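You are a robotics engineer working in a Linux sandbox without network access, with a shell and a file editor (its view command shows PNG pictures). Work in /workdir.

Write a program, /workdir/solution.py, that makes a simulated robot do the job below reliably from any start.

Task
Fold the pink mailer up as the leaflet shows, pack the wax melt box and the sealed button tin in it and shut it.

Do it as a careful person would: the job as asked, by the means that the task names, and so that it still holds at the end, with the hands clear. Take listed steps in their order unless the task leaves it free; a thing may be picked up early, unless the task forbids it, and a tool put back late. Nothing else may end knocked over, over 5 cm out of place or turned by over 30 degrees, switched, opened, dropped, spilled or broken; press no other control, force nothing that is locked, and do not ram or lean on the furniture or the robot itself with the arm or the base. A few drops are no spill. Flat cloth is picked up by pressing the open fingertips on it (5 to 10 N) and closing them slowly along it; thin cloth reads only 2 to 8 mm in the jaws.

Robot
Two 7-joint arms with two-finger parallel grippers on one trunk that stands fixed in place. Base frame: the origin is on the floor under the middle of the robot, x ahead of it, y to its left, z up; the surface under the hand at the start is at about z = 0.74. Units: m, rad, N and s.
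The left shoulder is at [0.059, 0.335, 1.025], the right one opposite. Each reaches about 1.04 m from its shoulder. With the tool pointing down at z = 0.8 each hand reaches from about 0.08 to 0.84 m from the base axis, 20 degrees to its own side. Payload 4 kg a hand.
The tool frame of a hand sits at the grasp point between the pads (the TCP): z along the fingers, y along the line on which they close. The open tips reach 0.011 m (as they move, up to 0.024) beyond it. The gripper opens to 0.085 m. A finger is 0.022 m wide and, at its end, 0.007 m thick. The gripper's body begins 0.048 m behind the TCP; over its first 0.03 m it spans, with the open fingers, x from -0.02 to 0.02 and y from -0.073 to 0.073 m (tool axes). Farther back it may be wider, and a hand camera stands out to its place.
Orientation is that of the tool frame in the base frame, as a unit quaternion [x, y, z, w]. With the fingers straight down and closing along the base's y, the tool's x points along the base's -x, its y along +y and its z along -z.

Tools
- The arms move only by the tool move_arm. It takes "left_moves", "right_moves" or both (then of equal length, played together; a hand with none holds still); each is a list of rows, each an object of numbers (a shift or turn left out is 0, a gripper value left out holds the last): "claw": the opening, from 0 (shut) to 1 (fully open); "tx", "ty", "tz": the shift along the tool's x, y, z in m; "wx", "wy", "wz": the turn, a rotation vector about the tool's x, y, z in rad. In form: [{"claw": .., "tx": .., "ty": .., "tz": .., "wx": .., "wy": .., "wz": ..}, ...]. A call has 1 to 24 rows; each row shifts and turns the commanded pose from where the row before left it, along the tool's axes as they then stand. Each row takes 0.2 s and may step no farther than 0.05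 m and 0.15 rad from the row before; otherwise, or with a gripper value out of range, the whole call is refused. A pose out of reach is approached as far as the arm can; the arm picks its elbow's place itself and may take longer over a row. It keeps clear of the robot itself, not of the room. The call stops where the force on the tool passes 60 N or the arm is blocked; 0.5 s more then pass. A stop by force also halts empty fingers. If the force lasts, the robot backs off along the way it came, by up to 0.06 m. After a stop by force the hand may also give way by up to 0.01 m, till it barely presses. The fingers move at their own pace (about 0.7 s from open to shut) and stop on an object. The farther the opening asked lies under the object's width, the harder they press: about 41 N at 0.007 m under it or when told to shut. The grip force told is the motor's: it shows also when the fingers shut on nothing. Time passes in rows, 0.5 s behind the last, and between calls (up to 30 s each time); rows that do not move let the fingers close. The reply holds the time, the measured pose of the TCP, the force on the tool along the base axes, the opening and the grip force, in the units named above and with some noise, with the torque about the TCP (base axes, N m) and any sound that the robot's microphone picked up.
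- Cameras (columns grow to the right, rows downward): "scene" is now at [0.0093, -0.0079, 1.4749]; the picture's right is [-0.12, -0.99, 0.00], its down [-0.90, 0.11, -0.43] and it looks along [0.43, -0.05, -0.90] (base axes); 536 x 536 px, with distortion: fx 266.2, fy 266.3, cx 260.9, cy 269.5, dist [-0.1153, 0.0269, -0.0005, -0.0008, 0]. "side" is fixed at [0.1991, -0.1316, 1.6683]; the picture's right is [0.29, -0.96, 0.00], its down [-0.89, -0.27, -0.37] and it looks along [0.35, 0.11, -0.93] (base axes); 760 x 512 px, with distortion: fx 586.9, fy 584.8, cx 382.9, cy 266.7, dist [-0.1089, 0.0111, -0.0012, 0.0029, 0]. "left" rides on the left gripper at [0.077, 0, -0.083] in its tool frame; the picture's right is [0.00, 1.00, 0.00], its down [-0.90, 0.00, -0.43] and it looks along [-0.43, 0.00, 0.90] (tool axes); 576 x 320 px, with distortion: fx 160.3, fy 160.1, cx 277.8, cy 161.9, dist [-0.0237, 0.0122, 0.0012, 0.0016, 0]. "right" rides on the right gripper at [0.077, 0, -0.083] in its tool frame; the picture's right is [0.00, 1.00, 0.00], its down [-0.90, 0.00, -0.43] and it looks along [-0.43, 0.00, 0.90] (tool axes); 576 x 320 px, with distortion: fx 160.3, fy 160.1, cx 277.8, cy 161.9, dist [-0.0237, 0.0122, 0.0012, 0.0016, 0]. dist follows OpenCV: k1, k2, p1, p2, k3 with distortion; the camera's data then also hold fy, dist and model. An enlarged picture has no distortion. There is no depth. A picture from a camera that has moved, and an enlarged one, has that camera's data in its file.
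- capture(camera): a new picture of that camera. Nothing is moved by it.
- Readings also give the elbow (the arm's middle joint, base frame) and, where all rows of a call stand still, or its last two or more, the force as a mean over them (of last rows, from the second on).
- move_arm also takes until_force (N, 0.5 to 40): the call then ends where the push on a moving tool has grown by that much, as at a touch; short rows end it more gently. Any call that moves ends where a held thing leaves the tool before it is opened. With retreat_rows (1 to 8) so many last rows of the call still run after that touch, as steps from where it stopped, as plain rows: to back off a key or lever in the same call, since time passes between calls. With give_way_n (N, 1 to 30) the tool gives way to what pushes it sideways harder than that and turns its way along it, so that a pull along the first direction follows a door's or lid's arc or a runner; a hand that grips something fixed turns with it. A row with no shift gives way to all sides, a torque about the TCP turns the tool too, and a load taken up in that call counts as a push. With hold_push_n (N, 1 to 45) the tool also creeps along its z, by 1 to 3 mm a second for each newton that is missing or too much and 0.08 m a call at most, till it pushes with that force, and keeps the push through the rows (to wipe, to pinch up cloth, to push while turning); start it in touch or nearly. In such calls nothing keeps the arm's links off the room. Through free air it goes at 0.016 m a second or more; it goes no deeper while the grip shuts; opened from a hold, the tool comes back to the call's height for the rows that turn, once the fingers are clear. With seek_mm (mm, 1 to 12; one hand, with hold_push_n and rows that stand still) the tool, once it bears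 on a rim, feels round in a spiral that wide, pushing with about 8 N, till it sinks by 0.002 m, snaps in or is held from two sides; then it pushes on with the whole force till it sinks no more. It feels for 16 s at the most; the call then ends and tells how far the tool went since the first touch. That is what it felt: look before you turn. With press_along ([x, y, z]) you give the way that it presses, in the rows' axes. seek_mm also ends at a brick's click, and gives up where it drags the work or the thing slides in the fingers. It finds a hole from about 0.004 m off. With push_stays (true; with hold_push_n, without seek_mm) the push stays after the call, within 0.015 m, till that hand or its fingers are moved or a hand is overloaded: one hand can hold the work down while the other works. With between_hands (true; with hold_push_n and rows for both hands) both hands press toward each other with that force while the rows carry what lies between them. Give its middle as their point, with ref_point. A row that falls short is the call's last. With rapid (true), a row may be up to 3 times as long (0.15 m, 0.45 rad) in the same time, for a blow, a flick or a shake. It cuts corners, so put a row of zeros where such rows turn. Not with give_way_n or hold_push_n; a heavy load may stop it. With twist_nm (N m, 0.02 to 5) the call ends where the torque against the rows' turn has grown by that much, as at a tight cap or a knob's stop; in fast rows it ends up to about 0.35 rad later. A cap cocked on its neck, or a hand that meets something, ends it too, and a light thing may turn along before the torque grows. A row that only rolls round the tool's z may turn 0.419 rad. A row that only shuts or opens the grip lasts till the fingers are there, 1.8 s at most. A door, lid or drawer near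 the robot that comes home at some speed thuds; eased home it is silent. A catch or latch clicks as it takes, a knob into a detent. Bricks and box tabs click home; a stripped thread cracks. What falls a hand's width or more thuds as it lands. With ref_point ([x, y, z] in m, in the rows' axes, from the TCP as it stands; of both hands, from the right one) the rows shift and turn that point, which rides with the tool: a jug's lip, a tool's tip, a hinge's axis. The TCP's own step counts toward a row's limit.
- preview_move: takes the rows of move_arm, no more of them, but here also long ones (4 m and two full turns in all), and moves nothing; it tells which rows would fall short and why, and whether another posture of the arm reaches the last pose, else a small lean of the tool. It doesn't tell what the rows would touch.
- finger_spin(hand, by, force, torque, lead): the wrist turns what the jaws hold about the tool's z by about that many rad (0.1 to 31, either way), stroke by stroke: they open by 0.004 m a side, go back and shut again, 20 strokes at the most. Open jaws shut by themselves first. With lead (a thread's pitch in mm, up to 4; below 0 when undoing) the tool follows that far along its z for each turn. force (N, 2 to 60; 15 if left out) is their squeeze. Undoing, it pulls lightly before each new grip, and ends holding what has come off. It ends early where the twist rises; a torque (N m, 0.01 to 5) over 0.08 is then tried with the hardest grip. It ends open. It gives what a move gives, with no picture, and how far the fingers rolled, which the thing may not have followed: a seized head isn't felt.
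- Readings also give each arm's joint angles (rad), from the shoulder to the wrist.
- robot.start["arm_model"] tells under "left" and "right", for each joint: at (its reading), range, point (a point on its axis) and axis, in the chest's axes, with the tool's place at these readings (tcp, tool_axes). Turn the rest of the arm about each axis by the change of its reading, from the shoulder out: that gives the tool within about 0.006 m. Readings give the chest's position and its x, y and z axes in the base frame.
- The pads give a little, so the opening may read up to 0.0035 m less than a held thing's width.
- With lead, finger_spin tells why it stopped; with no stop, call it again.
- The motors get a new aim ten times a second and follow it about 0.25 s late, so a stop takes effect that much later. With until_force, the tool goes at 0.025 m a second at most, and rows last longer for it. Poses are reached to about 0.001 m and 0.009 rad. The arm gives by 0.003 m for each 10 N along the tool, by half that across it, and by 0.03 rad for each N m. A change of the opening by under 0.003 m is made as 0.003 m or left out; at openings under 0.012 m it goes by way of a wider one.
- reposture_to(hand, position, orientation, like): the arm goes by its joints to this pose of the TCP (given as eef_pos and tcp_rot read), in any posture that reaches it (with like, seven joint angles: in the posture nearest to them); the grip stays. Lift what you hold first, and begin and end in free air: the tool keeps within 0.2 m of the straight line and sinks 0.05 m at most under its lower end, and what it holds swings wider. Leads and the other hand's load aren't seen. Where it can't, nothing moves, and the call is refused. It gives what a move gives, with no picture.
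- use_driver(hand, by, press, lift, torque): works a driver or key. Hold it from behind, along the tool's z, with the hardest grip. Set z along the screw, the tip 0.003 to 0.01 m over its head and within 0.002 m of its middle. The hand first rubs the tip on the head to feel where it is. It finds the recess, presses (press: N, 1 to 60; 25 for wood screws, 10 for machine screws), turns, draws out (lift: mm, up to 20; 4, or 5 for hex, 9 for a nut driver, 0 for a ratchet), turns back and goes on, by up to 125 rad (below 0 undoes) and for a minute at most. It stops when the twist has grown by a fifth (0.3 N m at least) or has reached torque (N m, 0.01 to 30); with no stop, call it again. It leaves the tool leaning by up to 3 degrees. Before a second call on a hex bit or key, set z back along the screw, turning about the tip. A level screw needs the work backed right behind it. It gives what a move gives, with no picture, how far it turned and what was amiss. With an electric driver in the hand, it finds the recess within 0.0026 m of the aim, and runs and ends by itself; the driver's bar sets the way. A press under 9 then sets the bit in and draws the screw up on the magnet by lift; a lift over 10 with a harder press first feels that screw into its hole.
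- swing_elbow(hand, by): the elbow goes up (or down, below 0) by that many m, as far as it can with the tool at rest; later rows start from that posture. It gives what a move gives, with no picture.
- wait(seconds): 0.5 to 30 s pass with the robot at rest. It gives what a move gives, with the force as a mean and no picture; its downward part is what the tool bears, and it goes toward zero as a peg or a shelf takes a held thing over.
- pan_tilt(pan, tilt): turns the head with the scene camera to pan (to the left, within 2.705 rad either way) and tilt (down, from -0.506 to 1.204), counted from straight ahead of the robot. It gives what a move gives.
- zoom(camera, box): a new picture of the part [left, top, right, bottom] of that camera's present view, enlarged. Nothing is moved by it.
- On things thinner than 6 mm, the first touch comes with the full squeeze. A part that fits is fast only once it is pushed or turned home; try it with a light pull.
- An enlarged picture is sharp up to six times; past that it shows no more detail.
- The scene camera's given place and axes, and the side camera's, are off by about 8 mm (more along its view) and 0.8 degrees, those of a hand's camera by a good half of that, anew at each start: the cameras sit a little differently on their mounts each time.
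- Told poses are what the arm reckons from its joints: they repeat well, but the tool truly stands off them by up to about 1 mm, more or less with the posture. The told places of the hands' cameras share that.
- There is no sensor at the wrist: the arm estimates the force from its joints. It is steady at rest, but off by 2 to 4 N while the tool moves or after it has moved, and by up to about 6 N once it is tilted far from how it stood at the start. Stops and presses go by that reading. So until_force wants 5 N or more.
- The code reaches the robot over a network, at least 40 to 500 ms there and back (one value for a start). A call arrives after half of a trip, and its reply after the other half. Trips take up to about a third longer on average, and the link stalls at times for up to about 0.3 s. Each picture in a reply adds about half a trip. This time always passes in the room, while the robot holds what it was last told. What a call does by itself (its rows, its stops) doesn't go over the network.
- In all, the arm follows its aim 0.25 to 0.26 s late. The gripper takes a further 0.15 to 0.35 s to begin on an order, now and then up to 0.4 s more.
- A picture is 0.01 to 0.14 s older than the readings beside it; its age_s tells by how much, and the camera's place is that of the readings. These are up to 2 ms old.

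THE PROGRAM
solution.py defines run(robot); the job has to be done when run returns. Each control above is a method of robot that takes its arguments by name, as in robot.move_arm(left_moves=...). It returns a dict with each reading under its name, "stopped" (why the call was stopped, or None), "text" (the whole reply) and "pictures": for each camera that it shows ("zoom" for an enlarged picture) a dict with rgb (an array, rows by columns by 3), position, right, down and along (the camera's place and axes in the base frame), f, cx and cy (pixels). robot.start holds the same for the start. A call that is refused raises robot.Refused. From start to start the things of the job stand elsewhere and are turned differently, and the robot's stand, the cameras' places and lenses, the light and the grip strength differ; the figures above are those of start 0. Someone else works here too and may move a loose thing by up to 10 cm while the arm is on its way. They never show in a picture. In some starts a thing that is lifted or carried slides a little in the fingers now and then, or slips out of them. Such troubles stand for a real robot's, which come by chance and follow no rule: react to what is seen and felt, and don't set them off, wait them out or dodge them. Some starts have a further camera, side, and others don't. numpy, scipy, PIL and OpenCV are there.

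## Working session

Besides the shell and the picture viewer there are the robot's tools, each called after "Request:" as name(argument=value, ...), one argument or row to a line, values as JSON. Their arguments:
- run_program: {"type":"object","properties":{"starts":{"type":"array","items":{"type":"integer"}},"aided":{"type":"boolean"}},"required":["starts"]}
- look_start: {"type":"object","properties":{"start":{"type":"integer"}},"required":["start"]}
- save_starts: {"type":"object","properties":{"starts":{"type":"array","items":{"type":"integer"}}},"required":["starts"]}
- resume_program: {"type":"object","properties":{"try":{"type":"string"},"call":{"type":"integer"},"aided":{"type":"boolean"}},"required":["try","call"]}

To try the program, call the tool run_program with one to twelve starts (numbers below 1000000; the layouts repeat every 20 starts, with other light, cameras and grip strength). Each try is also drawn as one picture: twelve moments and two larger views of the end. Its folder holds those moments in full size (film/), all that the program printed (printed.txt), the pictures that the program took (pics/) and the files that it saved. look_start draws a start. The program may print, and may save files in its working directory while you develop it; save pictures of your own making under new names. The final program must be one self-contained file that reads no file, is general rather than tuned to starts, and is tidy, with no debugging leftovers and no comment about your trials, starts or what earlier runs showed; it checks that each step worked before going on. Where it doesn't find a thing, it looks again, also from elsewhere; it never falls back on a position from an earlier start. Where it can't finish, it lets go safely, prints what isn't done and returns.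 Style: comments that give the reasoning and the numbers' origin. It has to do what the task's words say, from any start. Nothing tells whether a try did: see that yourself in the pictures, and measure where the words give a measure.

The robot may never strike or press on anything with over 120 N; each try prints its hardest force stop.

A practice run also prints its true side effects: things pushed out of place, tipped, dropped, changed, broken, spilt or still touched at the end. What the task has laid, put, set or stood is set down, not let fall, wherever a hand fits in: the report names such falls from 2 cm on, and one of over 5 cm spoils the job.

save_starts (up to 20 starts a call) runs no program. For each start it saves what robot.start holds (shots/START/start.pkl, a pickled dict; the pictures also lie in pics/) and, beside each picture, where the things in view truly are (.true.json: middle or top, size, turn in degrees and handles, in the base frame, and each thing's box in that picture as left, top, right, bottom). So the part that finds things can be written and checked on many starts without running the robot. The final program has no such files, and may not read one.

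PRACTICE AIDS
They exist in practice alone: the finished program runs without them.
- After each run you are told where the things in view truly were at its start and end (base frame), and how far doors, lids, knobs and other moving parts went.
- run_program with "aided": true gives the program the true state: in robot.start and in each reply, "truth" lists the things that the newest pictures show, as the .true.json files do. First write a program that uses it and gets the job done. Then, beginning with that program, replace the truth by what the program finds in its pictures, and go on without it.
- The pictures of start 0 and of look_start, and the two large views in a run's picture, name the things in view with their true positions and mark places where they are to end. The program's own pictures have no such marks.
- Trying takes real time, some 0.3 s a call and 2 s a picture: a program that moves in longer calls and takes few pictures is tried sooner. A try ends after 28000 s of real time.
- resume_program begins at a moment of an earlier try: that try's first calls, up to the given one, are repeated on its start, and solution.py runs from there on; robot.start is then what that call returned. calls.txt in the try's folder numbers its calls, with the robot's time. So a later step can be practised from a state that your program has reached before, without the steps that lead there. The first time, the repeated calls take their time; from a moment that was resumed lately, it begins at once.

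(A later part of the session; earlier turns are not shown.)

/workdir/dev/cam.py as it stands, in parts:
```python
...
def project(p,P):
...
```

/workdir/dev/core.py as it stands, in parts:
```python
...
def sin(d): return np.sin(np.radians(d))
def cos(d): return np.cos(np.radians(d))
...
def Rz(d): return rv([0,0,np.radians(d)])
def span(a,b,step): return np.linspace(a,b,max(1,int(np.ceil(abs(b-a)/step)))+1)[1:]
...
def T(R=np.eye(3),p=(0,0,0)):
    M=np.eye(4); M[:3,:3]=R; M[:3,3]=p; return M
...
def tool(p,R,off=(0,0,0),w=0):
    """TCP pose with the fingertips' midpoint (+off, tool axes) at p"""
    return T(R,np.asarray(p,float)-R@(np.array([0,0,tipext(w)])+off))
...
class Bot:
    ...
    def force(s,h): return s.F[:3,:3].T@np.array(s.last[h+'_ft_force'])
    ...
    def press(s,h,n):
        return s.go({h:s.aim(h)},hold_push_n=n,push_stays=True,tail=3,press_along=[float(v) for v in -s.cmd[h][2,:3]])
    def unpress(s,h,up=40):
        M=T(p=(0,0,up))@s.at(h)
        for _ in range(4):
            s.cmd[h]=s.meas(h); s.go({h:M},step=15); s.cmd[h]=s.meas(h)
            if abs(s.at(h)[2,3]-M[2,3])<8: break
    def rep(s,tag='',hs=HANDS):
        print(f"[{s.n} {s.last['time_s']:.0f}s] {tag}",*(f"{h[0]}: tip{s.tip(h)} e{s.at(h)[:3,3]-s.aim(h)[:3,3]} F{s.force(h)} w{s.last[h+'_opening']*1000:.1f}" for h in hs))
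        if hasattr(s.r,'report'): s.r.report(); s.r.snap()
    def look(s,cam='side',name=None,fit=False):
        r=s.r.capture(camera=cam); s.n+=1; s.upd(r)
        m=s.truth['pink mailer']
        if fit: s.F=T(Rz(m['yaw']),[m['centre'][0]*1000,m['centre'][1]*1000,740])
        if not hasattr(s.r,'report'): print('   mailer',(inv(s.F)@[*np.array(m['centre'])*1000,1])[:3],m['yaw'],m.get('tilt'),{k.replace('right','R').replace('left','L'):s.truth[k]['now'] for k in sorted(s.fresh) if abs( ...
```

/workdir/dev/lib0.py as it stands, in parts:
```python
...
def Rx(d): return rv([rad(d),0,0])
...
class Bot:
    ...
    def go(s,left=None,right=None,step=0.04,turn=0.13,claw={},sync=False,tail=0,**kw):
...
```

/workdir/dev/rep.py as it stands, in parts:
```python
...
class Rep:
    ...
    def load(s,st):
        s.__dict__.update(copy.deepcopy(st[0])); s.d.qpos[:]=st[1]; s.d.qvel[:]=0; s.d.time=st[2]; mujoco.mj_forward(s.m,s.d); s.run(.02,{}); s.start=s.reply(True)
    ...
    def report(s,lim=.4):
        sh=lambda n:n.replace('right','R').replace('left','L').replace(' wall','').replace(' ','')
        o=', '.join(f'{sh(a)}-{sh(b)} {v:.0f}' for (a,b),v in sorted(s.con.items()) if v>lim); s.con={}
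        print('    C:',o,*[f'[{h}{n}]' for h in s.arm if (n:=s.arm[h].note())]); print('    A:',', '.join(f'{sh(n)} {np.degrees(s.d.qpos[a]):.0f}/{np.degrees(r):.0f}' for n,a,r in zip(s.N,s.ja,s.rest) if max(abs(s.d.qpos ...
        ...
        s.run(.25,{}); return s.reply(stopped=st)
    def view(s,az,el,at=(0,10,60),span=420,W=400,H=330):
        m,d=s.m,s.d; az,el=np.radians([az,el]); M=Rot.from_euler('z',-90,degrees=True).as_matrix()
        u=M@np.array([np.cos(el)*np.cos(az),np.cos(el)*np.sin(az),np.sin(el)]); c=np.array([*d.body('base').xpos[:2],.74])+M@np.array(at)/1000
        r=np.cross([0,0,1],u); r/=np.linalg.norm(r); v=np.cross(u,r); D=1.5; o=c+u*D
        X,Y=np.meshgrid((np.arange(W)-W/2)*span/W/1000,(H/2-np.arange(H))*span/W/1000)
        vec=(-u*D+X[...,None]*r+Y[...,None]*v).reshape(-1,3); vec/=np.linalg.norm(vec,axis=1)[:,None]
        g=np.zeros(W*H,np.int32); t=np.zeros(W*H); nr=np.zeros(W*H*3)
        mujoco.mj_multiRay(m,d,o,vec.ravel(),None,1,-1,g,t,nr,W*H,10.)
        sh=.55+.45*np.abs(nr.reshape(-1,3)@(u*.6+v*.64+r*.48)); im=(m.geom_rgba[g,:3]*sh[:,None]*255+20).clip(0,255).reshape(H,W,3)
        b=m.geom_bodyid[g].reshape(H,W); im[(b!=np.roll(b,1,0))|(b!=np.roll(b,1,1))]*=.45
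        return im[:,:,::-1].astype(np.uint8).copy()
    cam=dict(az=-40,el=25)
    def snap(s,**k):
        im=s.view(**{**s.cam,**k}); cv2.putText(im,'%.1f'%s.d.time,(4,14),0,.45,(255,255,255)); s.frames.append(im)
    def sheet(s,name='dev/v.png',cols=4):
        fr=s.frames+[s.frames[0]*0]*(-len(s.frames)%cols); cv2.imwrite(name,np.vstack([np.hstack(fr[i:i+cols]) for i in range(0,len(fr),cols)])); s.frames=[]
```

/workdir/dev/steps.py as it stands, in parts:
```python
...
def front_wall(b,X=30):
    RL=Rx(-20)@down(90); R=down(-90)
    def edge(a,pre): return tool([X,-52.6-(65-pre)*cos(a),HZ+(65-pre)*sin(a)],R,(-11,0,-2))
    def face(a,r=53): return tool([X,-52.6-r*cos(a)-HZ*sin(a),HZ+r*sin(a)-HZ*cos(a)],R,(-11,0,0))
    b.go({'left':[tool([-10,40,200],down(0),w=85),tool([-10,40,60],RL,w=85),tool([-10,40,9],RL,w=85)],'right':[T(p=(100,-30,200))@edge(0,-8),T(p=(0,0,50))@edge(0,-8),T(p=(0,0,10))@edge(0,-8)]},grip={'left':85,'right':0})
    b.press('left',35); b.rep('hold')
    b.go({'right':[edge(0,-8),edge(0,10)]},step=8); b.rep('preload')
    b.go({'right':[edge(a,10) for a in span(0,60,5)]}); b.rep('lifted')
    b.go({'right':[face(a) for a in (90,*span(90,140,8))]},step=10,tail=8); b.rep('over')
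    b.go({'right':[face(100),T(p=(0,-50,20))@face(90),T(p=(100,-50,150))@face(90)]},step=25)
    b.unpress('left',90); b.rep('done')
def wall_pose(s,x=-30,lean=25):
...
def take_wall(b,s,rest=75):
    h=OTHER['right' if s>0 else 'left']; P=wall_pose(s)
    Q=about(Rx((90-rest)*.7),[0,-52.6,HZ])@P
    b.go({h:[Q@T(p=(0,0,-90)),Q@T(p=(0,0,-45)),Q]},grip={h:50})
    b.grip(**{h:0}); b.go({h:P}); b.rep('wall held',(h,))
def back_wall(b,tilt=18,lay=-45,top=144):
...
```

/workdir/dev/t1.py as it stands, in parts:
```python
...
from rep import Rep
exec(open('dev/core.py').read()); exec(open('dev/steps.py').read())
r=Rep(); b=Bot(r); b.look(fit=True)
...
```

View /workdir/dev/v.png

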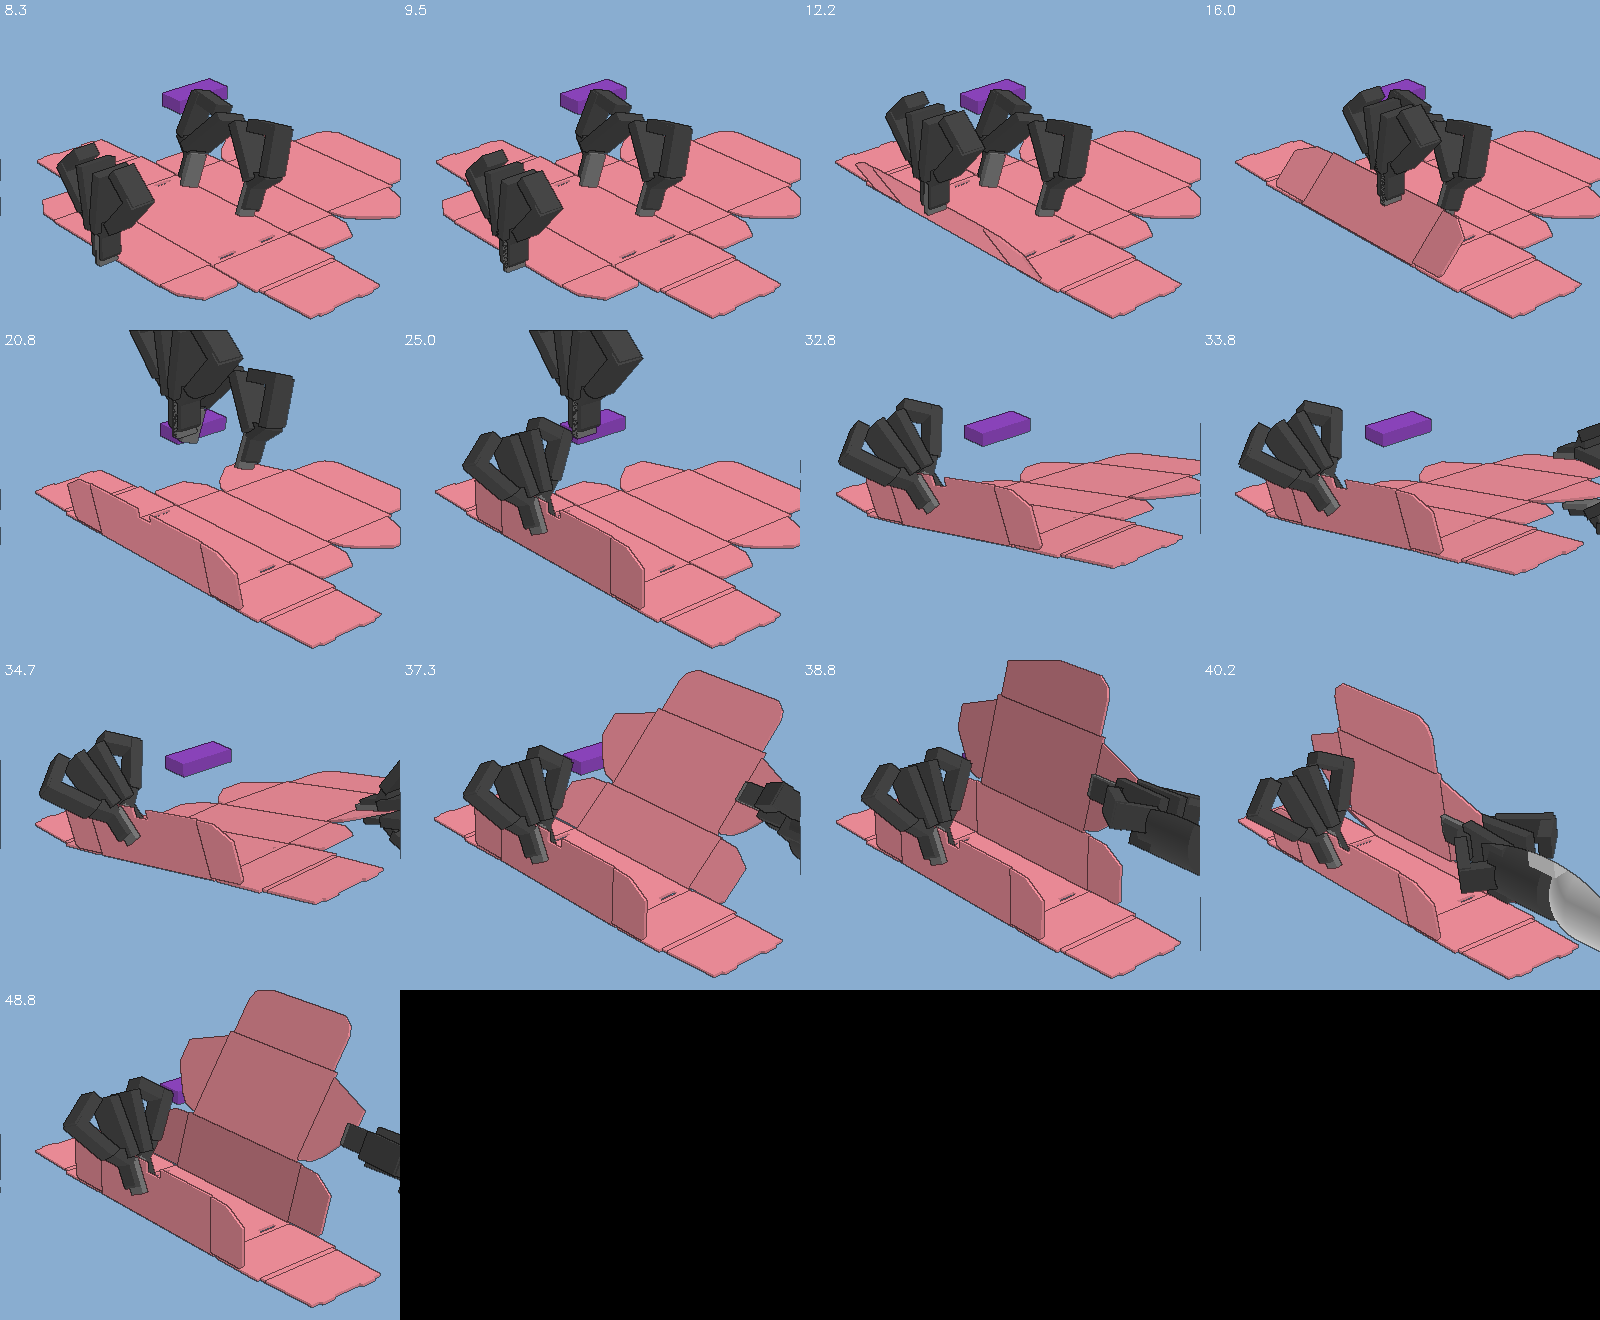

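```bash
cd /workdir; python3 - <<'E'
t=open('dev/core.py').read()
t=t.replace("""        if fit: s.F=T(Rz(m['yaw']),[m['centre'][0]*1000,m['centre'][1]*1000,740])
""","""        if fit:
            piv={'front wall':(0,-52.6),'back wall':(0,52.6),'left outer wall':(-93.3,0),'right outer wall':(93.3,0)}
            for n,k in(('left',-1),('right',1)):
                if n+' outer wall' in s.fresh and abs(s.truth[n+' outer wall']['now'])<5: piv[n+' wall top']=(k*158.3,0); piv[n+' inner wall']=(k*165,0)
            A=np.array([(0,0)]+[v for k,v in piv.items() if k in s.fresh],float); B=np.array([m['centre'][:2]]+[s.truth[k]['pivot'][:2] for k in piv if k in s.fresh])*1000
            a=A-A.mean(0);c=B-B.mean(0); th=np.degrees(np.arctan2((a[:,0]*c[:,1]-a[:,1]*c[:,0]).sum()+3000*sin(m['yaw']),(a*c).sum()+3000*cos(m['yaw'])))
            s.F=T(Rz(th),[*(B.mean(0)-Rz(th)[:2,:2]@A.mean(0)),740])
""")
t=t.replace("        if hasattr(s.r,'report'): s.r.report(); s.r.snap()\n","        if hasattr(s.r,'report'): s.r.report(); (s.r.snap() if s.r.pics else 0)\n        elif s.watch: s.look()\n").replace("s.n=0","s.n=0; s.watch=True")
open('dev/core.py','w').write(t)
t=open('dev/rep.py').read()
t=t.replace("    cam=dict(az=-40,el=25)","    cam=dict(az=-40,el=25); pics=True").replace("span=420,W=400,H=330","span=440,W=300,H=250")
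t=t.replace("mujoco.mj_multiRay(m,d,o,vec.ravel(),None,1,-1,g,t,nr,W*H,10.)","""
        gi=np.zeros(1,np.int32); ni=np.zeros(3)
        for i in range(W*H): mujoco.mj_ray(m,d,o,vec[i],None,1,-1,gi,ni); g[i]=gi[0]; nr[3*i:3*i+3]=ni""".strip())
open('dev/rep.py','w').write(t)
E
cat > dev/e1.py <<'E'
def run(robot):
    b=Bot(robot); b.look(fit=True)
    front_wall(b); b.look(fit=True); take_wall(b,1); back_wall(b)
E
cat > dev/mk.sh <<'E'
cd /workdir; cat dev/core.py dev/steps.py dev/e1.py > solution.py
E
cat > dev/mont.py <<'E'
"""mont.py RUN CAM [first last] : crops round the mailer of a run's pictures"""
import sys,glob,json,cv2,numpy as np
sys.path.insert(0,'/workdir/dev'); from cam import project
run=sorted(glob.glob(f'/workdir/runs/{sys.argv[1]}*'))[-1]; fs=sorted(glob.glob(f'{run}/pics/*_{sys.argv[2]}.png'))
sl=eval('np.s_['+sys.argv[3]+']') if len(sys.argv)>3 else np.s_[:]
fs=fs[sl] if isinstance(sl,slice) else [fs[i] for i in sl]; S=int(sys.argv[4]) if len(sys.argv)>4 else 320; out=[]
for f in fs:
    im=cv2.imread(f); j=json.load(open(f[:-3]+'json'))
    if sys.argv[2] in('side','scene'):
        u=project(j,np.array([.45,-.03,.8])); r=int(j['f']*.27 if sys.argv[2]=='side' else j['f']*.35); im=cv2.getRectSubPix(im,(2*r,2*r),tuple(map(float,u)))
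    im=cv2.resize(im,(S,int(S*im.shape[0]/im.shape[1])),interpolation=cv2.INTER_AREA); cv2.putText(im,f.split('/')[-1][:3],(3,14),0,.5,(0,255,255),1); out.append(im)
c=max(1,min(len(out),1300//S)); H=max(o.shape[0] for o in out); out=[np.pad(o,((0,H-o.shape[0]),(0,0),(0,0))) for o in out]; out+=[out[0]*0]*(-len(out)%c)
cv2.imwrite('/workdir/dev/v.png',np.vstack([np.hstack(out[i:i+c]) for i in range(0,len(out),c)]))
E
sh dev/mk.sh
```

```text
(no output)
```

Request:
run_program(
  starts=[0],
  aided=true,
)

```text
start 0: the program crashed; ended at 8 s after 4 calls; force stops 0; side effects: order box is still touched; picture: runs/017_start0/film.png
truly, at the start (base frame, m): pink mailer middle [0.445, -0.039, 0.741], turned -104.0 degrees; wax melt box middle [0.638, 0.145, 0.748], turned -112.0 degrees; pink mailer inside top [0.449, -0.04, 0.743], turned -104.0 degrees; sealed button tin middle [0.599, -0.323, 0.748], turned -141.0 degrees; pink mailer right back ear middle [0.5, -0.168, 0.741], turned to 0.0 degrees (shut 90.0, open 0.0); pink mailer right inner wall middle [0.399, -0.231, 0.741], turned to 0.0 degrees (shut 90.0, open 0.0); pink mailer right wall top middle [0.407, -0.196, 0.741], turned to 0.0 degrees (shut 90.0, open 0.0); pink mailer right outer wall middle [0.416, -0.161, 0.741], turned to -0.0 degrees (shut 90.0, open 0.0); pink mailer right lid wing middle [0.584, -0.181, 0.741], turned to 0.0 degrees (shut 90.0, open 0.0); pink mailer right front ear middle [0.338, -0.129, 0.741], turned to -0.0 degrees (shut 90.0, open 0.0); pink mailer back wall middle [0.528, -0.059, 0.741], turned to -0.0 degrees (shut 90.0, open 0.0); pink mailer left inner wall middle [0.492, 0.153, 0.741], turned to 0.0 degrees (shut 90.0, open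 0.0); pink mailer left wall top middle [0.484, 0.118, 0.741], turned to 0.0 degrees (shut 90.0, open 0.0); pink mailer left front ear middle [0.391, 0.091, 0.741], turned to -0.0 degrees (shut 90.0, open 0.0); pink mailer lid middle [0.609, -0.079, 0.741], turned to -0.0 degrees (shut 90.0, open 0.0); pink mailer left outer wall middle [0.475, 0.084, 0.741], turned to -0.0 degrees (shut 90.0, open 0.0)
truly, at the end (base frame, m): pink mailer middle [0.446, -0.039, 0.742], turned -104.0 degrees; wax melt box middle [0.638, 0.145, 0.748], turned -112.0 degrees; pink mailer inside top [0.449, -0.04, 0.743], turned -104.0 degrees; sealed button tin middle [0.599, -0.323, 0.748], turned -141.0 degrees; pink mailer back wall middle [0.528, -0.059, 0.741], turned to 0.0 degrees (shut 90.0, open 0.0); pink mailer front wall middle [0.363, -0.019, 0.742], turned to -0.0 degrees (shut 90.0, open 0.0); pink mailer right front ear middle [0.338, -0.129, 0.742], turned to -0.0 degrees (shut 90.0, open 0.0); pink mailer left back ear middle [0.553, 0.051, 0.741], turned to 0.0 degrees (shut 90.0, open 0.0); pink mailer left outer wall middle [0.475, 0.083, 0.742], turned to 0.0 degrees (shut 90.0, open 0.0); pink mailer lid middle [0.609, -0.079, 0.741], turned to -0.0 degrees (shut 90.0, open 0.0); pink mailer right back ear middle [0.5, -0.169, 0.741], turned to 0.0 degrees (shut 90.0, open 0.0); pink mailer right outer wall middle [0.416, -0.161, 0.742], turned to 0.0 degrees (shut 90.0, open 0.0); pink mailer left front ear middle [0.391, 0.091, 0.742], turned to -0.0 degrees (shut 90.0, open 0.0); pink mailer left lid wing middle [0.634, 0.024, 0.741], turned to 0.0 degrees (shut 90.0, open 0.0); pink mailer left wall top middle [0.484, 0.118, 0.742], turned to -0.0 degrees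 (shut 90.0, open 0.0); pink mailer right lid wing middle [0.584, -0.181, 0.742], turned to 0.0 degrees (shut 90.0, open 0.0)
truly, parts that move: pink mailer right back ear turns from 90 (shut) to 0 (open) degrees: 0 at the start, 0 to 0 on the way, 0 at the end; pink mailer right inner wall turns from 90 (shut) to 0 (open) degrees: 0 at the start, 0 to 0 on the way, 0 at the end; pink mailer right wall top turns from 90 (shut) to 0 (open) degrees: 0 at the start, 0 to 0 on the way, 0 at the end; pink mailer right outer wall turns from 90 (shut) to 0 (open) degrees: -0 at the start, -0 to -0 on the way, 0 at the end; pink mailer right lid wing turns from 90 (shut) to 0 (open) degrees: 0 at the start, 0 to 0 on the way, 0 at the end; pink mailer right front ear turns from 90 (shut) to 0 (open) degrees: -0 at the start, -0 to -0 on the way, -0 at the end; pink mailer back wall turns from 90 (shut) to 0 (open) degrees: -0 at the start, -0 to -0 on the way, 0 at the end; pink mailer left inner wall turns from 90 (shut) to 0 (open) degrees: 0 at the start, 0 to 0 on the way, 0 at the end
[3 8s] hold l: tip[-10.1  40.    5.4] e[0. 0. 0.] F[ -5.3 -10.2  32.7] w85.5 r: tip[  30.2 -137.     9.7] e[ 0.2 -0.4  0.3] F[-1.9  0.5  0.4] w0.0
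Traceback (most recent call last):
  File "solution.py", line 123, in run
    front_wall(b); b.look(fit=True); take_wall(b,1); back_wall(b)
    ~~~~~~~~~~^^^
  File "solution.py", line 89, in front_wall
    b.press('left',35); b.rep('hold')
                        ~~~~~^^^^^^^^
  File "solution.py", line 70, in rep
    if hasattr(s.r,'report'): s.r.report(); (s.r.snap() if s.r.pics else 0)
                              ~~~~~~~~~~^^
Refused: no such method
```

```bash
cd /workdir; sed -i "s/hasattr(s.r,'report')/(type(s.r).__name__=='Rep')/g" dev/core.py; sh dev/mk.sh
```

```text
(no output)
```

Request:
run_program(
  starts=[0],
  aided=true,
)

```text
start 0: the program ran to its end; ended at 72 s after 38 calls; force stops 0; side effects: none; picture: runs/018_start0/film.png
truly, at the start (base frame, m): pink mailer middle [0.445, -0.039, 0.741], turned -104.0 degrees; wax melt box middle [0.638, 0.145, 0.748], turned -112.0 degrees; pink mailer inside top [0.449, -0.04, 0.743], turned -104.0 degrees; sealed button tin middle [0.599, -0.323, 0.748], turned -141.0 degrees; pink mailer right back ear middle [0.5, -0.168, 0.741], turned to 0.0 degrees (shut 90.0, open 0.0); pink mailer right inner wall middle [0.399, -0.231, 0.741], turned to 0.0 degrees (shut 90.0, open 0.0); pink mailer right wall top middle [0.407, -0.196, 0.741], turned to 0.0 degrees (shut 90.0, open 0.0); pink mailer right outer wall middle [0.416, -0.161, 0.741], turned to -0.0 degrees (shut 90.0, open 0.0); pink mailer right lid wing middle [0.584, -0.181, 0.741], turned to 0.0 degrees (shut 90.0, open 0.0); pink mailer right front ear middle [0.338, -0.129, 0.741], turned to -0.0 degrees (shut 90.0, open 0.0); pink mailer back wall middle [0.528, -0.059, 0.741], turned to -0.0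 degrees (shut 90.0, open 0.0); pink mailer left inner wall middle [0.492, 0.153, 0.741], turned to 0.0 degrees (shut 90.0, open 0.0); pink mailer left wall top middle [0.484, 0.118, 0.741], turned to 0.0 degrees (shut 90.0, open 0.0); pink mailer left front ear middle [0.391, 0.091, 0.741], turned to -0.0 degrees (shut 90.0, open 0.0); pink mailer lid middle [0.609, -0.079, 0.741], turned to -0.0 degrees (shut 90.0, open 0.0); pink mailer left outer wall middle [0.475, 0.084, 0.741], turned to -0.0 degrees (shut 90.0, open 0.0)
truly, at the end (base frame, m): pink mailer middle [0.449, -0.04, 0.742], turned -103.0 degrees; wax melt box middle [0.638, 0.145, 0.748], turned -112.0 degrees; pink mailer inside top [0.453, -0.041, 0.743], turned -103.0 degrees; sealed button tin middle [0.599, -0.323, 0.748], turned -141.0 degrees; pink mailer front wall middle [0.366, -0.022, 0.743], turned to 2.4 degrees (shut 90.0, open 0.0); pink mailer left front ear middle [0.392, 0.088, 0.743], turned to -0.1 degrees (shut 90.0, open 0.0); pink mailer left outer wall middle [0.477, 0.082, 0.742], turned to 0.2 degrees (shut 90.0, open 0.0); pink mailer right back ear middle [0.506, -0.169, 0.742], turned to 0.1 degrees (shut 90.0, open 0.0); pink mailer right inner wall middle [0.406, -0.233, 0.742], turned to -0.0 degrees (shut 90.0, open 0.0); pink mailer right wall top middle [0.413, -0.198, 0.742], turned to -0.0 degrees (shut 90.0, open 0.0); pink mailer back wall middle [0.532, -0.059, 0.741], turned to 0.0 degrees (shut 90.0, open 0.0); pink mailer left wall top middle [0.485, 0.117, 0.742], turned to -0.0 degrees (shut 90.0, open 0.0); pink mailer right outer wall middle [0.421, -0.163, 0.742], turned to 0.2 degrees (shut 90.0, open 0.0); pink mailer right front ear middle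 [0.343, -0.132, 0.743], turned to -0.1 degrees (shut 90.0, open 0.0); pink mailer right lid wing middle [0.59, -0.181, 0.742], turned to 0.0 degrees (shut 90.0, open 0.0); pink mailer left back ear middle [0.555, 0.051, 0.742], turned to 0.5 degrees (shut 90.0, open 0.0)
truly, parts that move: pink mailer right back ear turns from 90 (shut) to 0 (open) degrees: 0 at the start, 0 to 0.1 on the way, 0.1 at the end; pink mailer right inner wall turns from 90 (shut) to 0 (open) degrees: 0 at the start, 0 to 0 on the way, -0 at the end; pink mailer right wall top turns from 90 (shut) to 0 (open) degrees: 0 at the start, 0 to 0 on the way, -0 at the end; pink mailer right outer wall turns from 90 (shut) to 0 (open) degrees: -0 at the start, -0 to 0.3 on the way, 0.2 at the end; pink mailer right lid wing turns from 90 (shut) to 0 (open) degrees: 0 at the start, 0 to 0 on the way, 0 at the end; pink mailer right front ear turns from 90 (shut) to 0 (open) degrees: -0 at the start, -0.1 to -0 on the way, -0.1 at the end; pink mailer back wall turns from 90 (shut) to 0 (open) degrees: -0 at the start, -0 to 0.1 on the way, 0 at the end; pink mailer left inner wall turns from 90 (shut) to 0 (open) degrees: 0 at the start, 0 to 0 on the way, -0 at the end
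[  30.6 -136.6    9.3] e[ 0.7 -0.1 -0.1] F[-1.6  0.3  0.2] w0.0
   mailer [0.  0.7 2. ] -104.0 0 {}
[5 10s] preload l: tip[-8.8 42.6  5.4] e[ 1.4  2.6 -0.4] F[-3.6 -5.  31.1] w86.1 r: tip[  31.  -124.8   -0.3] e[ 1.  -6.   0.3] F[-1.4 -9.3  6.1] w0.0
   mailer [1.5 3.1 2. ] -103.0 0 {}
[7 14s] lifted l: tip[-8.7 48.4  5. ] e[ 1.5  8.3 -0.7] F[-1.6  0.6 33.5] w86.1 r: tip[ 30.7 -91.2  46.6] e[ 0.8 -0.1 -0.4] F[-0.3 -0.8  0.4] w0.0
   mailer [2.  9.4 2. ] -102.0 0 {'front wall': 2.4}
[9 19s] over l: tip[-8.5 48.4  5.1] e[ 1.7  8.2 -0.7] F[-1.4  0.8 33.6] w86.4 r: tip[ 30.5 -24.4  36.7] e[ 0.6 -0.6  0.2] F[-1.4  0.1  1.5] w0.0
   mailer [2.  9.4 2. ] -102.0 0 {'front wall': 2.4}
[13 26s] done l: tip[-9.  47.9 95.3] e[0. 0. 0.] F[ 0.8  1.  -1.4] w85.2 r: tip[ 130.2 -114.5  203.6] e[ 0.3  0.4 -0.8] F[-1.1 -0.6  0.4] w0.0
   mailer [0.3 3.8 2. ] -103.0 0 {'front wall': 2.4}
   mailer [-0.3 -0.1  2. ] -103.0 0 {'front wall': 2.4}
[18 34s] wall held l: tip[-20.4 -51.4  29.2] e[-0.5  1.1 -0.8] F[-1.4  1.2 -2.1] w0.0
   mailer [-0.3 -0.1  2. ] -103.0 0 {'front wall': 2.4}
[22 45s] see-saw l: tip[-33.3 -56.5  55.6] e[ 0.1  0.  -0.5] F[ 1.7  0.9 -1.6] w0.0 r: tip[145.2 171.6  83.6] e[ 0.8 -0.4 -0.4] F[-0.6  2.6  3.7] w50.1
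   mailer [-0.3 -0.1  2. ] -103.0 0 {'front wall': 2.4}
[24 48s] in l: tip[-33.9 -56.2  55.8] e[-0.5  0.4 -0.3] F[ 0.2  0.2 -2.5] w0.0 r: tip[ 74.8 172.5  61.1] e[1.8 0.6 0.3] F[-0.1  3.3  1.5] w50.1
   mailer [-0.3 -0.1  2. ] -103.0 0 {'front wall': 2.4}
[26 50s] wing held l: tip[-33.9 -56.2  55.8] e[-0.5  0.4 -0.3] F[ 0.2  0.2 -2.5] w0.0 r: tip[ 71.8 172.4  60. ] e[1.7 0.4 0.2] F[0.2 3.3 1.7] w0.0
   mailer [-0.3 -0.1  2. ] -103.0 0 {'front wall': 2.4}
[28 54s] 48.0 l: tip[-20.1 -51.4  29.4] e[-0.3  1.1 -0.6] F[-0.1  0.5 -1.2] w0.0 r: tip[ 81.  132.4  89.6] e[ 1.2 -0.  -0.5] F[-0.6  4.7  2.2] w0.0
   mailer [-0.3 -0.1  2. ] -103.0 0 {'front wall': 2.4}
[30 57s] 96.0 l: tip[-20.1 -53.2  28.9] e[-0.2  0.1 -1.1] F[ 0.4 -0.1 -1.2] w0.0 r: tip[ 81.   59.6 118.6] e[ 1.2  0.2 -0.1] F[-1.1  5.5  3.2] w0.0
   mailer [-0.3 -0.1  2. ] -103.0 0 {'front wall': 2.4}
[32 59s] 144.0 l: tip[-19.9 -58.5  28.4] e[ 0.2  0.5 -0.8] F[-0.2 -0.6 -0.4] w0.0 r: tip[80.9 -8.4 93.8] e[1.1 0.1 0.5] F[0.5 6.  3.7] w0.0
   mailer [-0.3 -0.1  2. ] -103.0 0 {'front wall': 2.4}
[36 72s] released l: tip[-19.8 -52.   29.2] e[-0.1  0.5 -0.9] F[ 0.6  3.  -0.8] w0.0 r: tip[164.4  80.1 115.4] e[ 1.5 -0.6  0.1] F[0.1 6.2 3.3] w50.1
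   mailer [-0.3 -0.1  2. ] -103.0 0 {'front wall': 2.4}
```

```bash
cd /workdir; python3 - <<'E'
t=open('dev/steps.py').read()
t=t.replace("""    b.press('left',35); b.rep('hold')
    b.go({'right':[edge(0,-8),edge(0,10)]},step=8); b.rep('preload')
    b.go({'right':[edge(a,10) for a in span(0,60,5)]}); b.rep('lifted')
""","""    b.go({'left':tool([-10,37,-10],RL,w=85)},step=8); b.rep('hold',('left',))
    for _ in range(2):
        e=np.array([0,5,35])-b.force('left')
        b.go({'left':T(p=-e*.55)@b.aim('left')},step=5); b.rep('hold',('left',))
    b.look(fit=True)
    b.go({'right':[edge(0,-8),edge(0,10)]},step=8); b.rep('preload')
    b.go({'right':[edge(a,10) for a in span(0,20,4)]}); b.rep('lifted')
    b.go({'right':[edge(a,10) for a in span(20,60,5)]}); b.rep('lifted')
    if b.truth['front wall']['now']<30: return False
""").replace("b.unpress('left',90); b.rep('done')","b.go({'left':T(p=(0,0,110))@b.aim('left')},step=20); b.rep('done'); return True")
open('dev/steps.py','w').write(t)
E
cat > dev/e1.py <<'E'
def run(robot):
    b=Bot(robot); b.look(fit=True)
    if not front_wall(b): return
    b.look(fit=True); take_wall(b,1); back_wall(b)
E
sh dev/mk.sh
```

```text
(no output)
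```

Request:
run_program(
  starts=[0],
  aided=true,
)

```text
start 0: the program ran to its end; ended at 20 s after 15 calls; force stops 0; side effects: order box is still touched; picture: runs/019_start0/film.png
truly, at the start (base frame, m): pink mailer middle [0.445, -0.039, 0.741], turned -104.0 degrees; wax melt box middle [0.638, 0.145, 0.748], turned -112.0 degrees; pink mailer inside top [0.449, -0.04, 0.743], turned -104.0 degrees; sealed button tin middle [0.599, -0.323, 0.748], turned -141.0 degrees; pink mailer right back ear middle [0.5, -0.168, 0.741], turned to 0.0 degrees (shut 90.0, open 0.0); pink mailer right inner wall middle [0.399, -0.231, 0.741], turned to 0.0 degrees (shut 90.0, open 0.0); pink mailer right wall top middle [0.407, -0.196, 0.741], turned to 0.0 degrees (shut 90.0, open 0.0); pink mailer right outer wall middle [0.416, -0.161, 0.741], turned to -0.0 degrees (shut 90.0, open 0.0); pink mailer right lid wing middle [0.584, -0.181, 0.741], turned to 0.0 degrees (shut 90.0, open 0.0); pink mailer right front ear middle [0.338, -0.129, 0.741], turned to -0.0 degrees (shut 90.0, open 0.0); pink mailer back wall middle [0.528, -0.059, 0.741], turned to -0.0 degrees (shut 90.0, open 0.0); pink mailer left inner wall middle [0.492, 0.153, 0.741], turned to 0.0 degrees (shut 90.0, open 0.0); pink mailer left wall top middle [0.484, 0.118, 0.741], turned to 0.0 degrees (shut 90.0, open 0.0); pink mailer left front ear middle [0.391, 0.091, 0.741], turned to -0.0 degrees (shut 90.0, open 0.0); pink mailer lid middle [0.609, -0.079, 0.741], turned to -0.0 degrees (shut 90.0, open 0.0); pink mailer left outer wall middle [0.475, 0.084, 0.741], turned to -0.0 degrees (shut 90.0, open 0.0)
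truly, at the end (base frame, m): pink mailer middle [0.447, -0.04, 0.742], turned -103.0 degrees; wax melt box middle [0.638, 0.145, 0.748], turned -112.0 degrees; pink mailer inside top [0.451, -0.041, 0.743], turned -103.0 degrees; sealed button tin middle [0.599, -0.323, 0.748], turned -141.0 degrees; pink mailer back wall middle [0.53, -0.059, 0.741], turned to 0.0 degrees (shut 90.0, open 0.0); pink mailer front wall middle [0.365, -0.022, 0.744], turned to 4.1 degrees (shut 90.0, open 0.0); pink mailer right front ear middle [0.341, -0.132, 0.744], turned to -0.0 degrees (shut 90.0, open 0.0); pink mailer left back ear middle [0.553, 0.052, 0.742], turned to 0.0 degrees (shut 90.0, open 0.0); pink mailer left outer wall middle [0.475, 0.083, 0.742], turned to 0.4 degrees (shut 90.0, open 0.0); pink mailer lid middle [0.612, -0.077, 0.742], turned to 0.1 degrees (shut 90.0, open 0.0); pink mailer right back ear middle [0.504, -0.169, 0.742], turned to 0.0 degrees (shut 90.0, open 0.0); pink mailer right outer wall middle [0.42, -0.163, 0.742], turned to 0.7 degrees (shut 90.0, open 0.0); pink mailer left wall top middle [0.483, 0.118, 0.742], turned to -0.0 degrees (shut 90.0, open 0.0); pink mailer left front ear middle [0.39, 0.088, 0.744], turned to -0.0 degrees (shut 90.0, open 0.0); pink mailer left lid wing middle [0.635, 0.026, 0.742], turned to 0.0 degrees (shut 90.0, open 0.0); pink mailer right lid wing middle [0.588, -0.18, 0.742], turned to 0.0 degrees (shut 90.0, open 0.0)
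truly, parts that move: pink mailer right back ear turns from 90 (shut) to 0 (open) degrees: 0 at the start, 0 to 0 on the way, 0 at the end; pink mailer right inner wall turns from 90 (shut) to 0 (open) degrees: 0 at the start, 0 to 0 on the way, 0 at the end; pink mailer right wall top turns from 90 (shut) to 0 (open) degrees: 0 at the start, 0 to 0 on the way, 0 at the end; pink mailer right outer wall turns from 90 (shut) to 0 (open) degrees: -0 at the start, -0 to 0.7 on the way, 0.7 at the end; pink mailer right lid wing turns from 90 (shut) to 0 (open) degrees: 0 at the start, 0 to 0 on the way, 0 at the end; pink mailer right front ear turns from 90 (shut) to 0 (open) degrees: -0 at the start, -0 to -0 on the way, -0 at the end; pink mailer back wall turns from 90 (shut) to 0 (open) degrees: -0 at the start, -0 to 2.8 on the way, 0 at the end; pink mailer left inner wall turns from 90 (shut) to 0 (open) degrees: 0 at the start, 0 to 0 on the way, 0 at the end
   mailer [ 0.2 -0.3  1. ] -104.0 0 {}
[3 8s] hold l: tip[-10.6  39.2   5.5] e[-0.5  2.  15.4] F[-5.8 -5.  27.7] w85.5
   mailer [ 0.2 -0.3  2. ] -104.0 0 {}
[5 9s] hold l: tip[-11.   39.1   5.4] e[ 2.2  7.2 19.3] F[-0.   2.6 29. ] w85.5
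   mailer [ 0.2 -0.3  2. ] -104.0 0 {}
[7 11s] hold l: tip[-10.9  39.    5.3] e[ 2.2  8.5 22.5] F[-0.8  1.8 35.3] w85.5
   mailer [ 0.2 -0.3  2. ] -104.0 0 {}
   mailer [ 0.1 -0.3  2. ] -104.0 0 {}
[10 14s] preload l: tip[-11.1  39.1   5.3] e[ 2.2  8.5 22.5] F[-0.7  2.3 34. ] w85.5 r: tip[  30.5 -128.1   -0.3] e[ 0.5 -9.1  0.3] F[  1.3 -17.2   6.2] w0.0
   mailer [-0.1  0.7  2. ] -104.0 0 {}
[12 16s] lifted l: tip[-11.1  40.2   5.4] e[ 2.2  9.5 22.4] F[-1.3  2.4 34.1] w86.1 r: tip[  32.4 -125.1   16.3] e[ 2.3 -9.3 -1.9] F[  1.5 -13.4  -0.8] w0.0
   mailer [0.6 1.9 4. ] -103.0 3 {'back wall': 2.8, 'front wall': 7.3}
[14 19s] lifted l: tip[-11.3  40.6   5.3] e[ 1.9 10.  22.3] F[-0.3  3.1 33.2] w86.1 r: tip[ 30.8 -90.8  46.4] e[ 0.9  0.3 -0.6] F[-1.9 -0.1  0.2] w0.0
   mailer [0.6 1.9 2. ] -103.0 0 {'front wall': 4.1}
```

```bash
cd /workdir; python3 - <<'E'
t=open('dev/steps.py').read()
t=t.replace("[-10,40,200]","[-10,12,200]").replace("[-10,40,60]","[-10,12,60]").replace("[-10,40,9]","[-10,12,9]").replace("tool([-10,37,-10],RL,w=85)},step=8); b.rep('hold',('left',))","tool([-12,5,-16],RL,w=85)},step=8)")
t=t.replace("for _ in range(2):\n        e=","for _ in range(1):\n        e=").replace("    b.look(fit=True)\n    b.go({'right':[edge(0,-8),edge(0,10)]},step=8); b.rep('preload')","    b.go({'right':[edge(0,-8),edge(0,8)]},step=8)")
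t=t.replace("edge(a,10)","edge(a,8)").replace("HZ*cos(a)],R,(-11,0,0))","HZ*cos(a)],Rx(np.interp(a,[90,140],[0,15]))@R,(-11,0,0))")
open('dev/steps.py','w').write(t)
E
sh dev/mk.sh
```

```text
(no output)
```

Request:
run_program(
  starts=[0],
  aided=true,
)

```text
start 0: the program ran to its end; ended at 16 s after 10 calls; force stops 0; side effects: order box is still touched; picture: runs/020_start0/film.png
truly, at the start (base frame, m): pink mailer middle [0.445, -0.039, 0.741], turned -104.0 degrees; wax melt box middle [0.638, 0.145, 0.748], turned -112.0 degrees; pink mailer inside top [0.449, -0.04, 0.743], turned -104.0 degrees; sealed button tin middle [0.599, -0.323, 0.748], turned -141.0 degrees; pink mailer right back ear middle [0.5, -0.168, 0.741], turned to 0.0 degrees (shut 90.0, open 0.0); pink mailer right inner wall middle [0.399, -0.231, 0.741], turned to 0.0 degrees (shut 90.0, open 0.0); pink mailer right wall top middle [0.407, -0.196, 0.741], turned to 0.0 degrees (shut 90.0, open 0.0); pink mailer right outer wall middle [0.416, -0.161, 0.741], turned to -0.0 degrees (shut 90.0, open 0.0); pink mailer right lid wing middle [0.584, -0.181, 0.741], turned to 0.0 degrees (shut 90.0, open 0.0); pink mailer right front ear middle [0.338, -0.129, 0.741], turned to -0.0 degrees (shut 90.0, open 0.0); pink mailer back wall middle [0.528, -0.059, 0.741], turned to -0.0 degrees (shut 90.0, open 0.0); pink mailer left inner wall middle [0.492, 0.153, 0.741], turned to 0.0 degrees (shut 90.0, open 0.0); pink mailer left wall top middle [0.484, 0.118, 0.741], turned to 0.0 degrees (shut 90.0, open 0.0); pink mailer left front ear middle [0.391, 0.091, 0.741], turned to -0.0 degrees (shut 90.0, open 0.0); pink mailer lid middle [0.609, -0.079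, 0.741], turned to -0.0 degrees (shut 90.0, open 0.0); pink mailer left outer wall middle [0.475, 0.084, 0.741], turned to -0.0 degrees (shut 90.0, open 0.0)
truly, at the end (base frame, m): pink mailer middle [0.446, -0.039, 0.741], turned -103.0 degrees; wax melt box middle [0.638, 0.145, 0.748], turned -112.0 degrees; pink mailer inside top [0.45, -0.04, 0.743], turned -103.0 degrees; sealed button tin middle [0.599, -0.323, 0.748], turned -141.0 degrees; pink mailer back wall middle [0.529, -0.059, 0.742], turned to 0.0 degrees (shut 90.0, open 0.0); pink mailer front wall middle [0.363, -0.019, 0.742], turned to 0.0 degrees (shut 90.0, open 0.0); pink mailer right front ear middle [0.338, -0.13, 0.742], turned to 0.0 degrees (shut 90.0, open 0.0); pink mailer left outer wall middle [0.475, 0.083, 0.742], turned to 0.0 degrees (shut 90.0, open 0.0); pink mailer left back ear middle [0.553, 0.051, 0.742], turned to 0.0 degrees (shut 90.0, open 0.0); pink mailer right outer wall middle [0.417, -0.162, 0.742], turned to 0.0 degrees (shut 90.0, open 0.0); pink mailer left front ear middle [0.391, 0.09, 0.742], turned to 0.0 degrees (shut 90.0, open 0.0); pink mailer right back ear middle [0.501, -0.168, 0.742], turned to 0.0 degrees (shut 90.0, open 0.0); pink mailer left wall top middle [0.483, 0.118, 0.742], turned to 0.0 degrees (shut 90.0, open 0.0); pink mailer lid middle [0.61, -0.078, 0.742], turned to -0.0 degrees (shut 90.0, open 0.0); pink mailer right wall top middle [0.408, -0.197, 0.742], turned to -0.0 degrees (shut 90.0, open 0.0); pink mailer left lid wing middle [0.634, 0.025, 0.742], turned to 0.0 degrees (shut 90.0, open 0.0)
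truly, parts that move: pink mailer right back ear turns from 90 (shut) to 0 (open) degrees: 0 at the start, 0 to 0 on the way, 0 at the end; pink mailer right inner wall turns from 90 (shut) to 0 (open) degrees: 0 at the start, 0 to 0 on the way, 0 at the end; pink mailer right wall top turns from 90 (shut) to 0 (open) degrees: 0 at the start, 0 to 0 on the way, -0 at the end; pink mailer right outer wall turns from 90 (shut) to 0 (open) degrees: -0 at the start, -0 to -0 on the way, 0 at the end; pink mailer right lid wing turns from 90 (shut) to 0 (open) degrees: 0 at the start, 0 to 0 on the way, 0 at the end; pink mailer right front ear turns from 90 (shut) to 0 (open) degrees: -0 at the start, -0 to -0 on the way, 0 at the end; pink mailer back wall turns from 90 (shut) to 0 (open) degrees: -0 at the start, -0 to -0 on the way, 0 at the end; pink mailer left inner wall turns from 90 (shut) to 0 (open) degrees: 0 at the start, 0 to 0 on the way, 0 at the end
   mailer [ 0.2 -0.3  1. ] -104.0 0 {}
[4 9s] hold l: tip[-10.9  10.    5.3] e[ 2.4  9.  20.8] F[ 0.2  5.5 33.7] w85.5
   mailer [ 0.2 -0.3  1. ] -104.0 0 {}
[7 13s] lifted l: tip[-10.9  10.3   5.3] e[ 2.4  9.2 20.8] F[ 0.2  5.8 32.8] w85.5 r: tip[  31.  -125.5   16.9] e[ 1.  -7.9 -2. ] F[ -2.4 -12.8  -0.6] w0.0
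   mailer [0.  0.7 1. ] -103.0 0 {'front wall': 14.5}
[9 16s] lifted l: tip[-10.9  10.3   5.3] e[ 2.4  9.2 20.8] F[-0.2  4.9 33.4] w85.5 r: tip[ 30.5 -91.5  48.8] e[0.6 0.6 0.1] F[-1.9  1.  -0.4] w0.0
   mailer [0.  0.7 1. ] -103.0 0 {}
```

```bash
cd /workdir; python3 - <<'E'
t=open('dev/steps.py').read()
t=t.replace("""    b.go({'right':[edge(0,-8),edge(0,8)]},step=8)
    b.go({'right':[edge(a,8) for a in span(0,20,4)]}); b.rep('lifted')
    b.go({'right':[edge(a,8) for a in span(20,60,5)]}); b.rep('lifted')
    if b.truth['front wall']['now']<30: return False
""","""    b.go({'right':[edge(0,-8),edge(0,8)]},step=8)
    b.go({'right':[edge(a,8) for a in span(0,60,15)]}); b.rep('lifted',('right',))
    if b.truth['front wall']['now']<30: return False
""")
open('dev/steps.py','w').write(t)
E
sh dev/mk.sh
```

```text
(no output)
```

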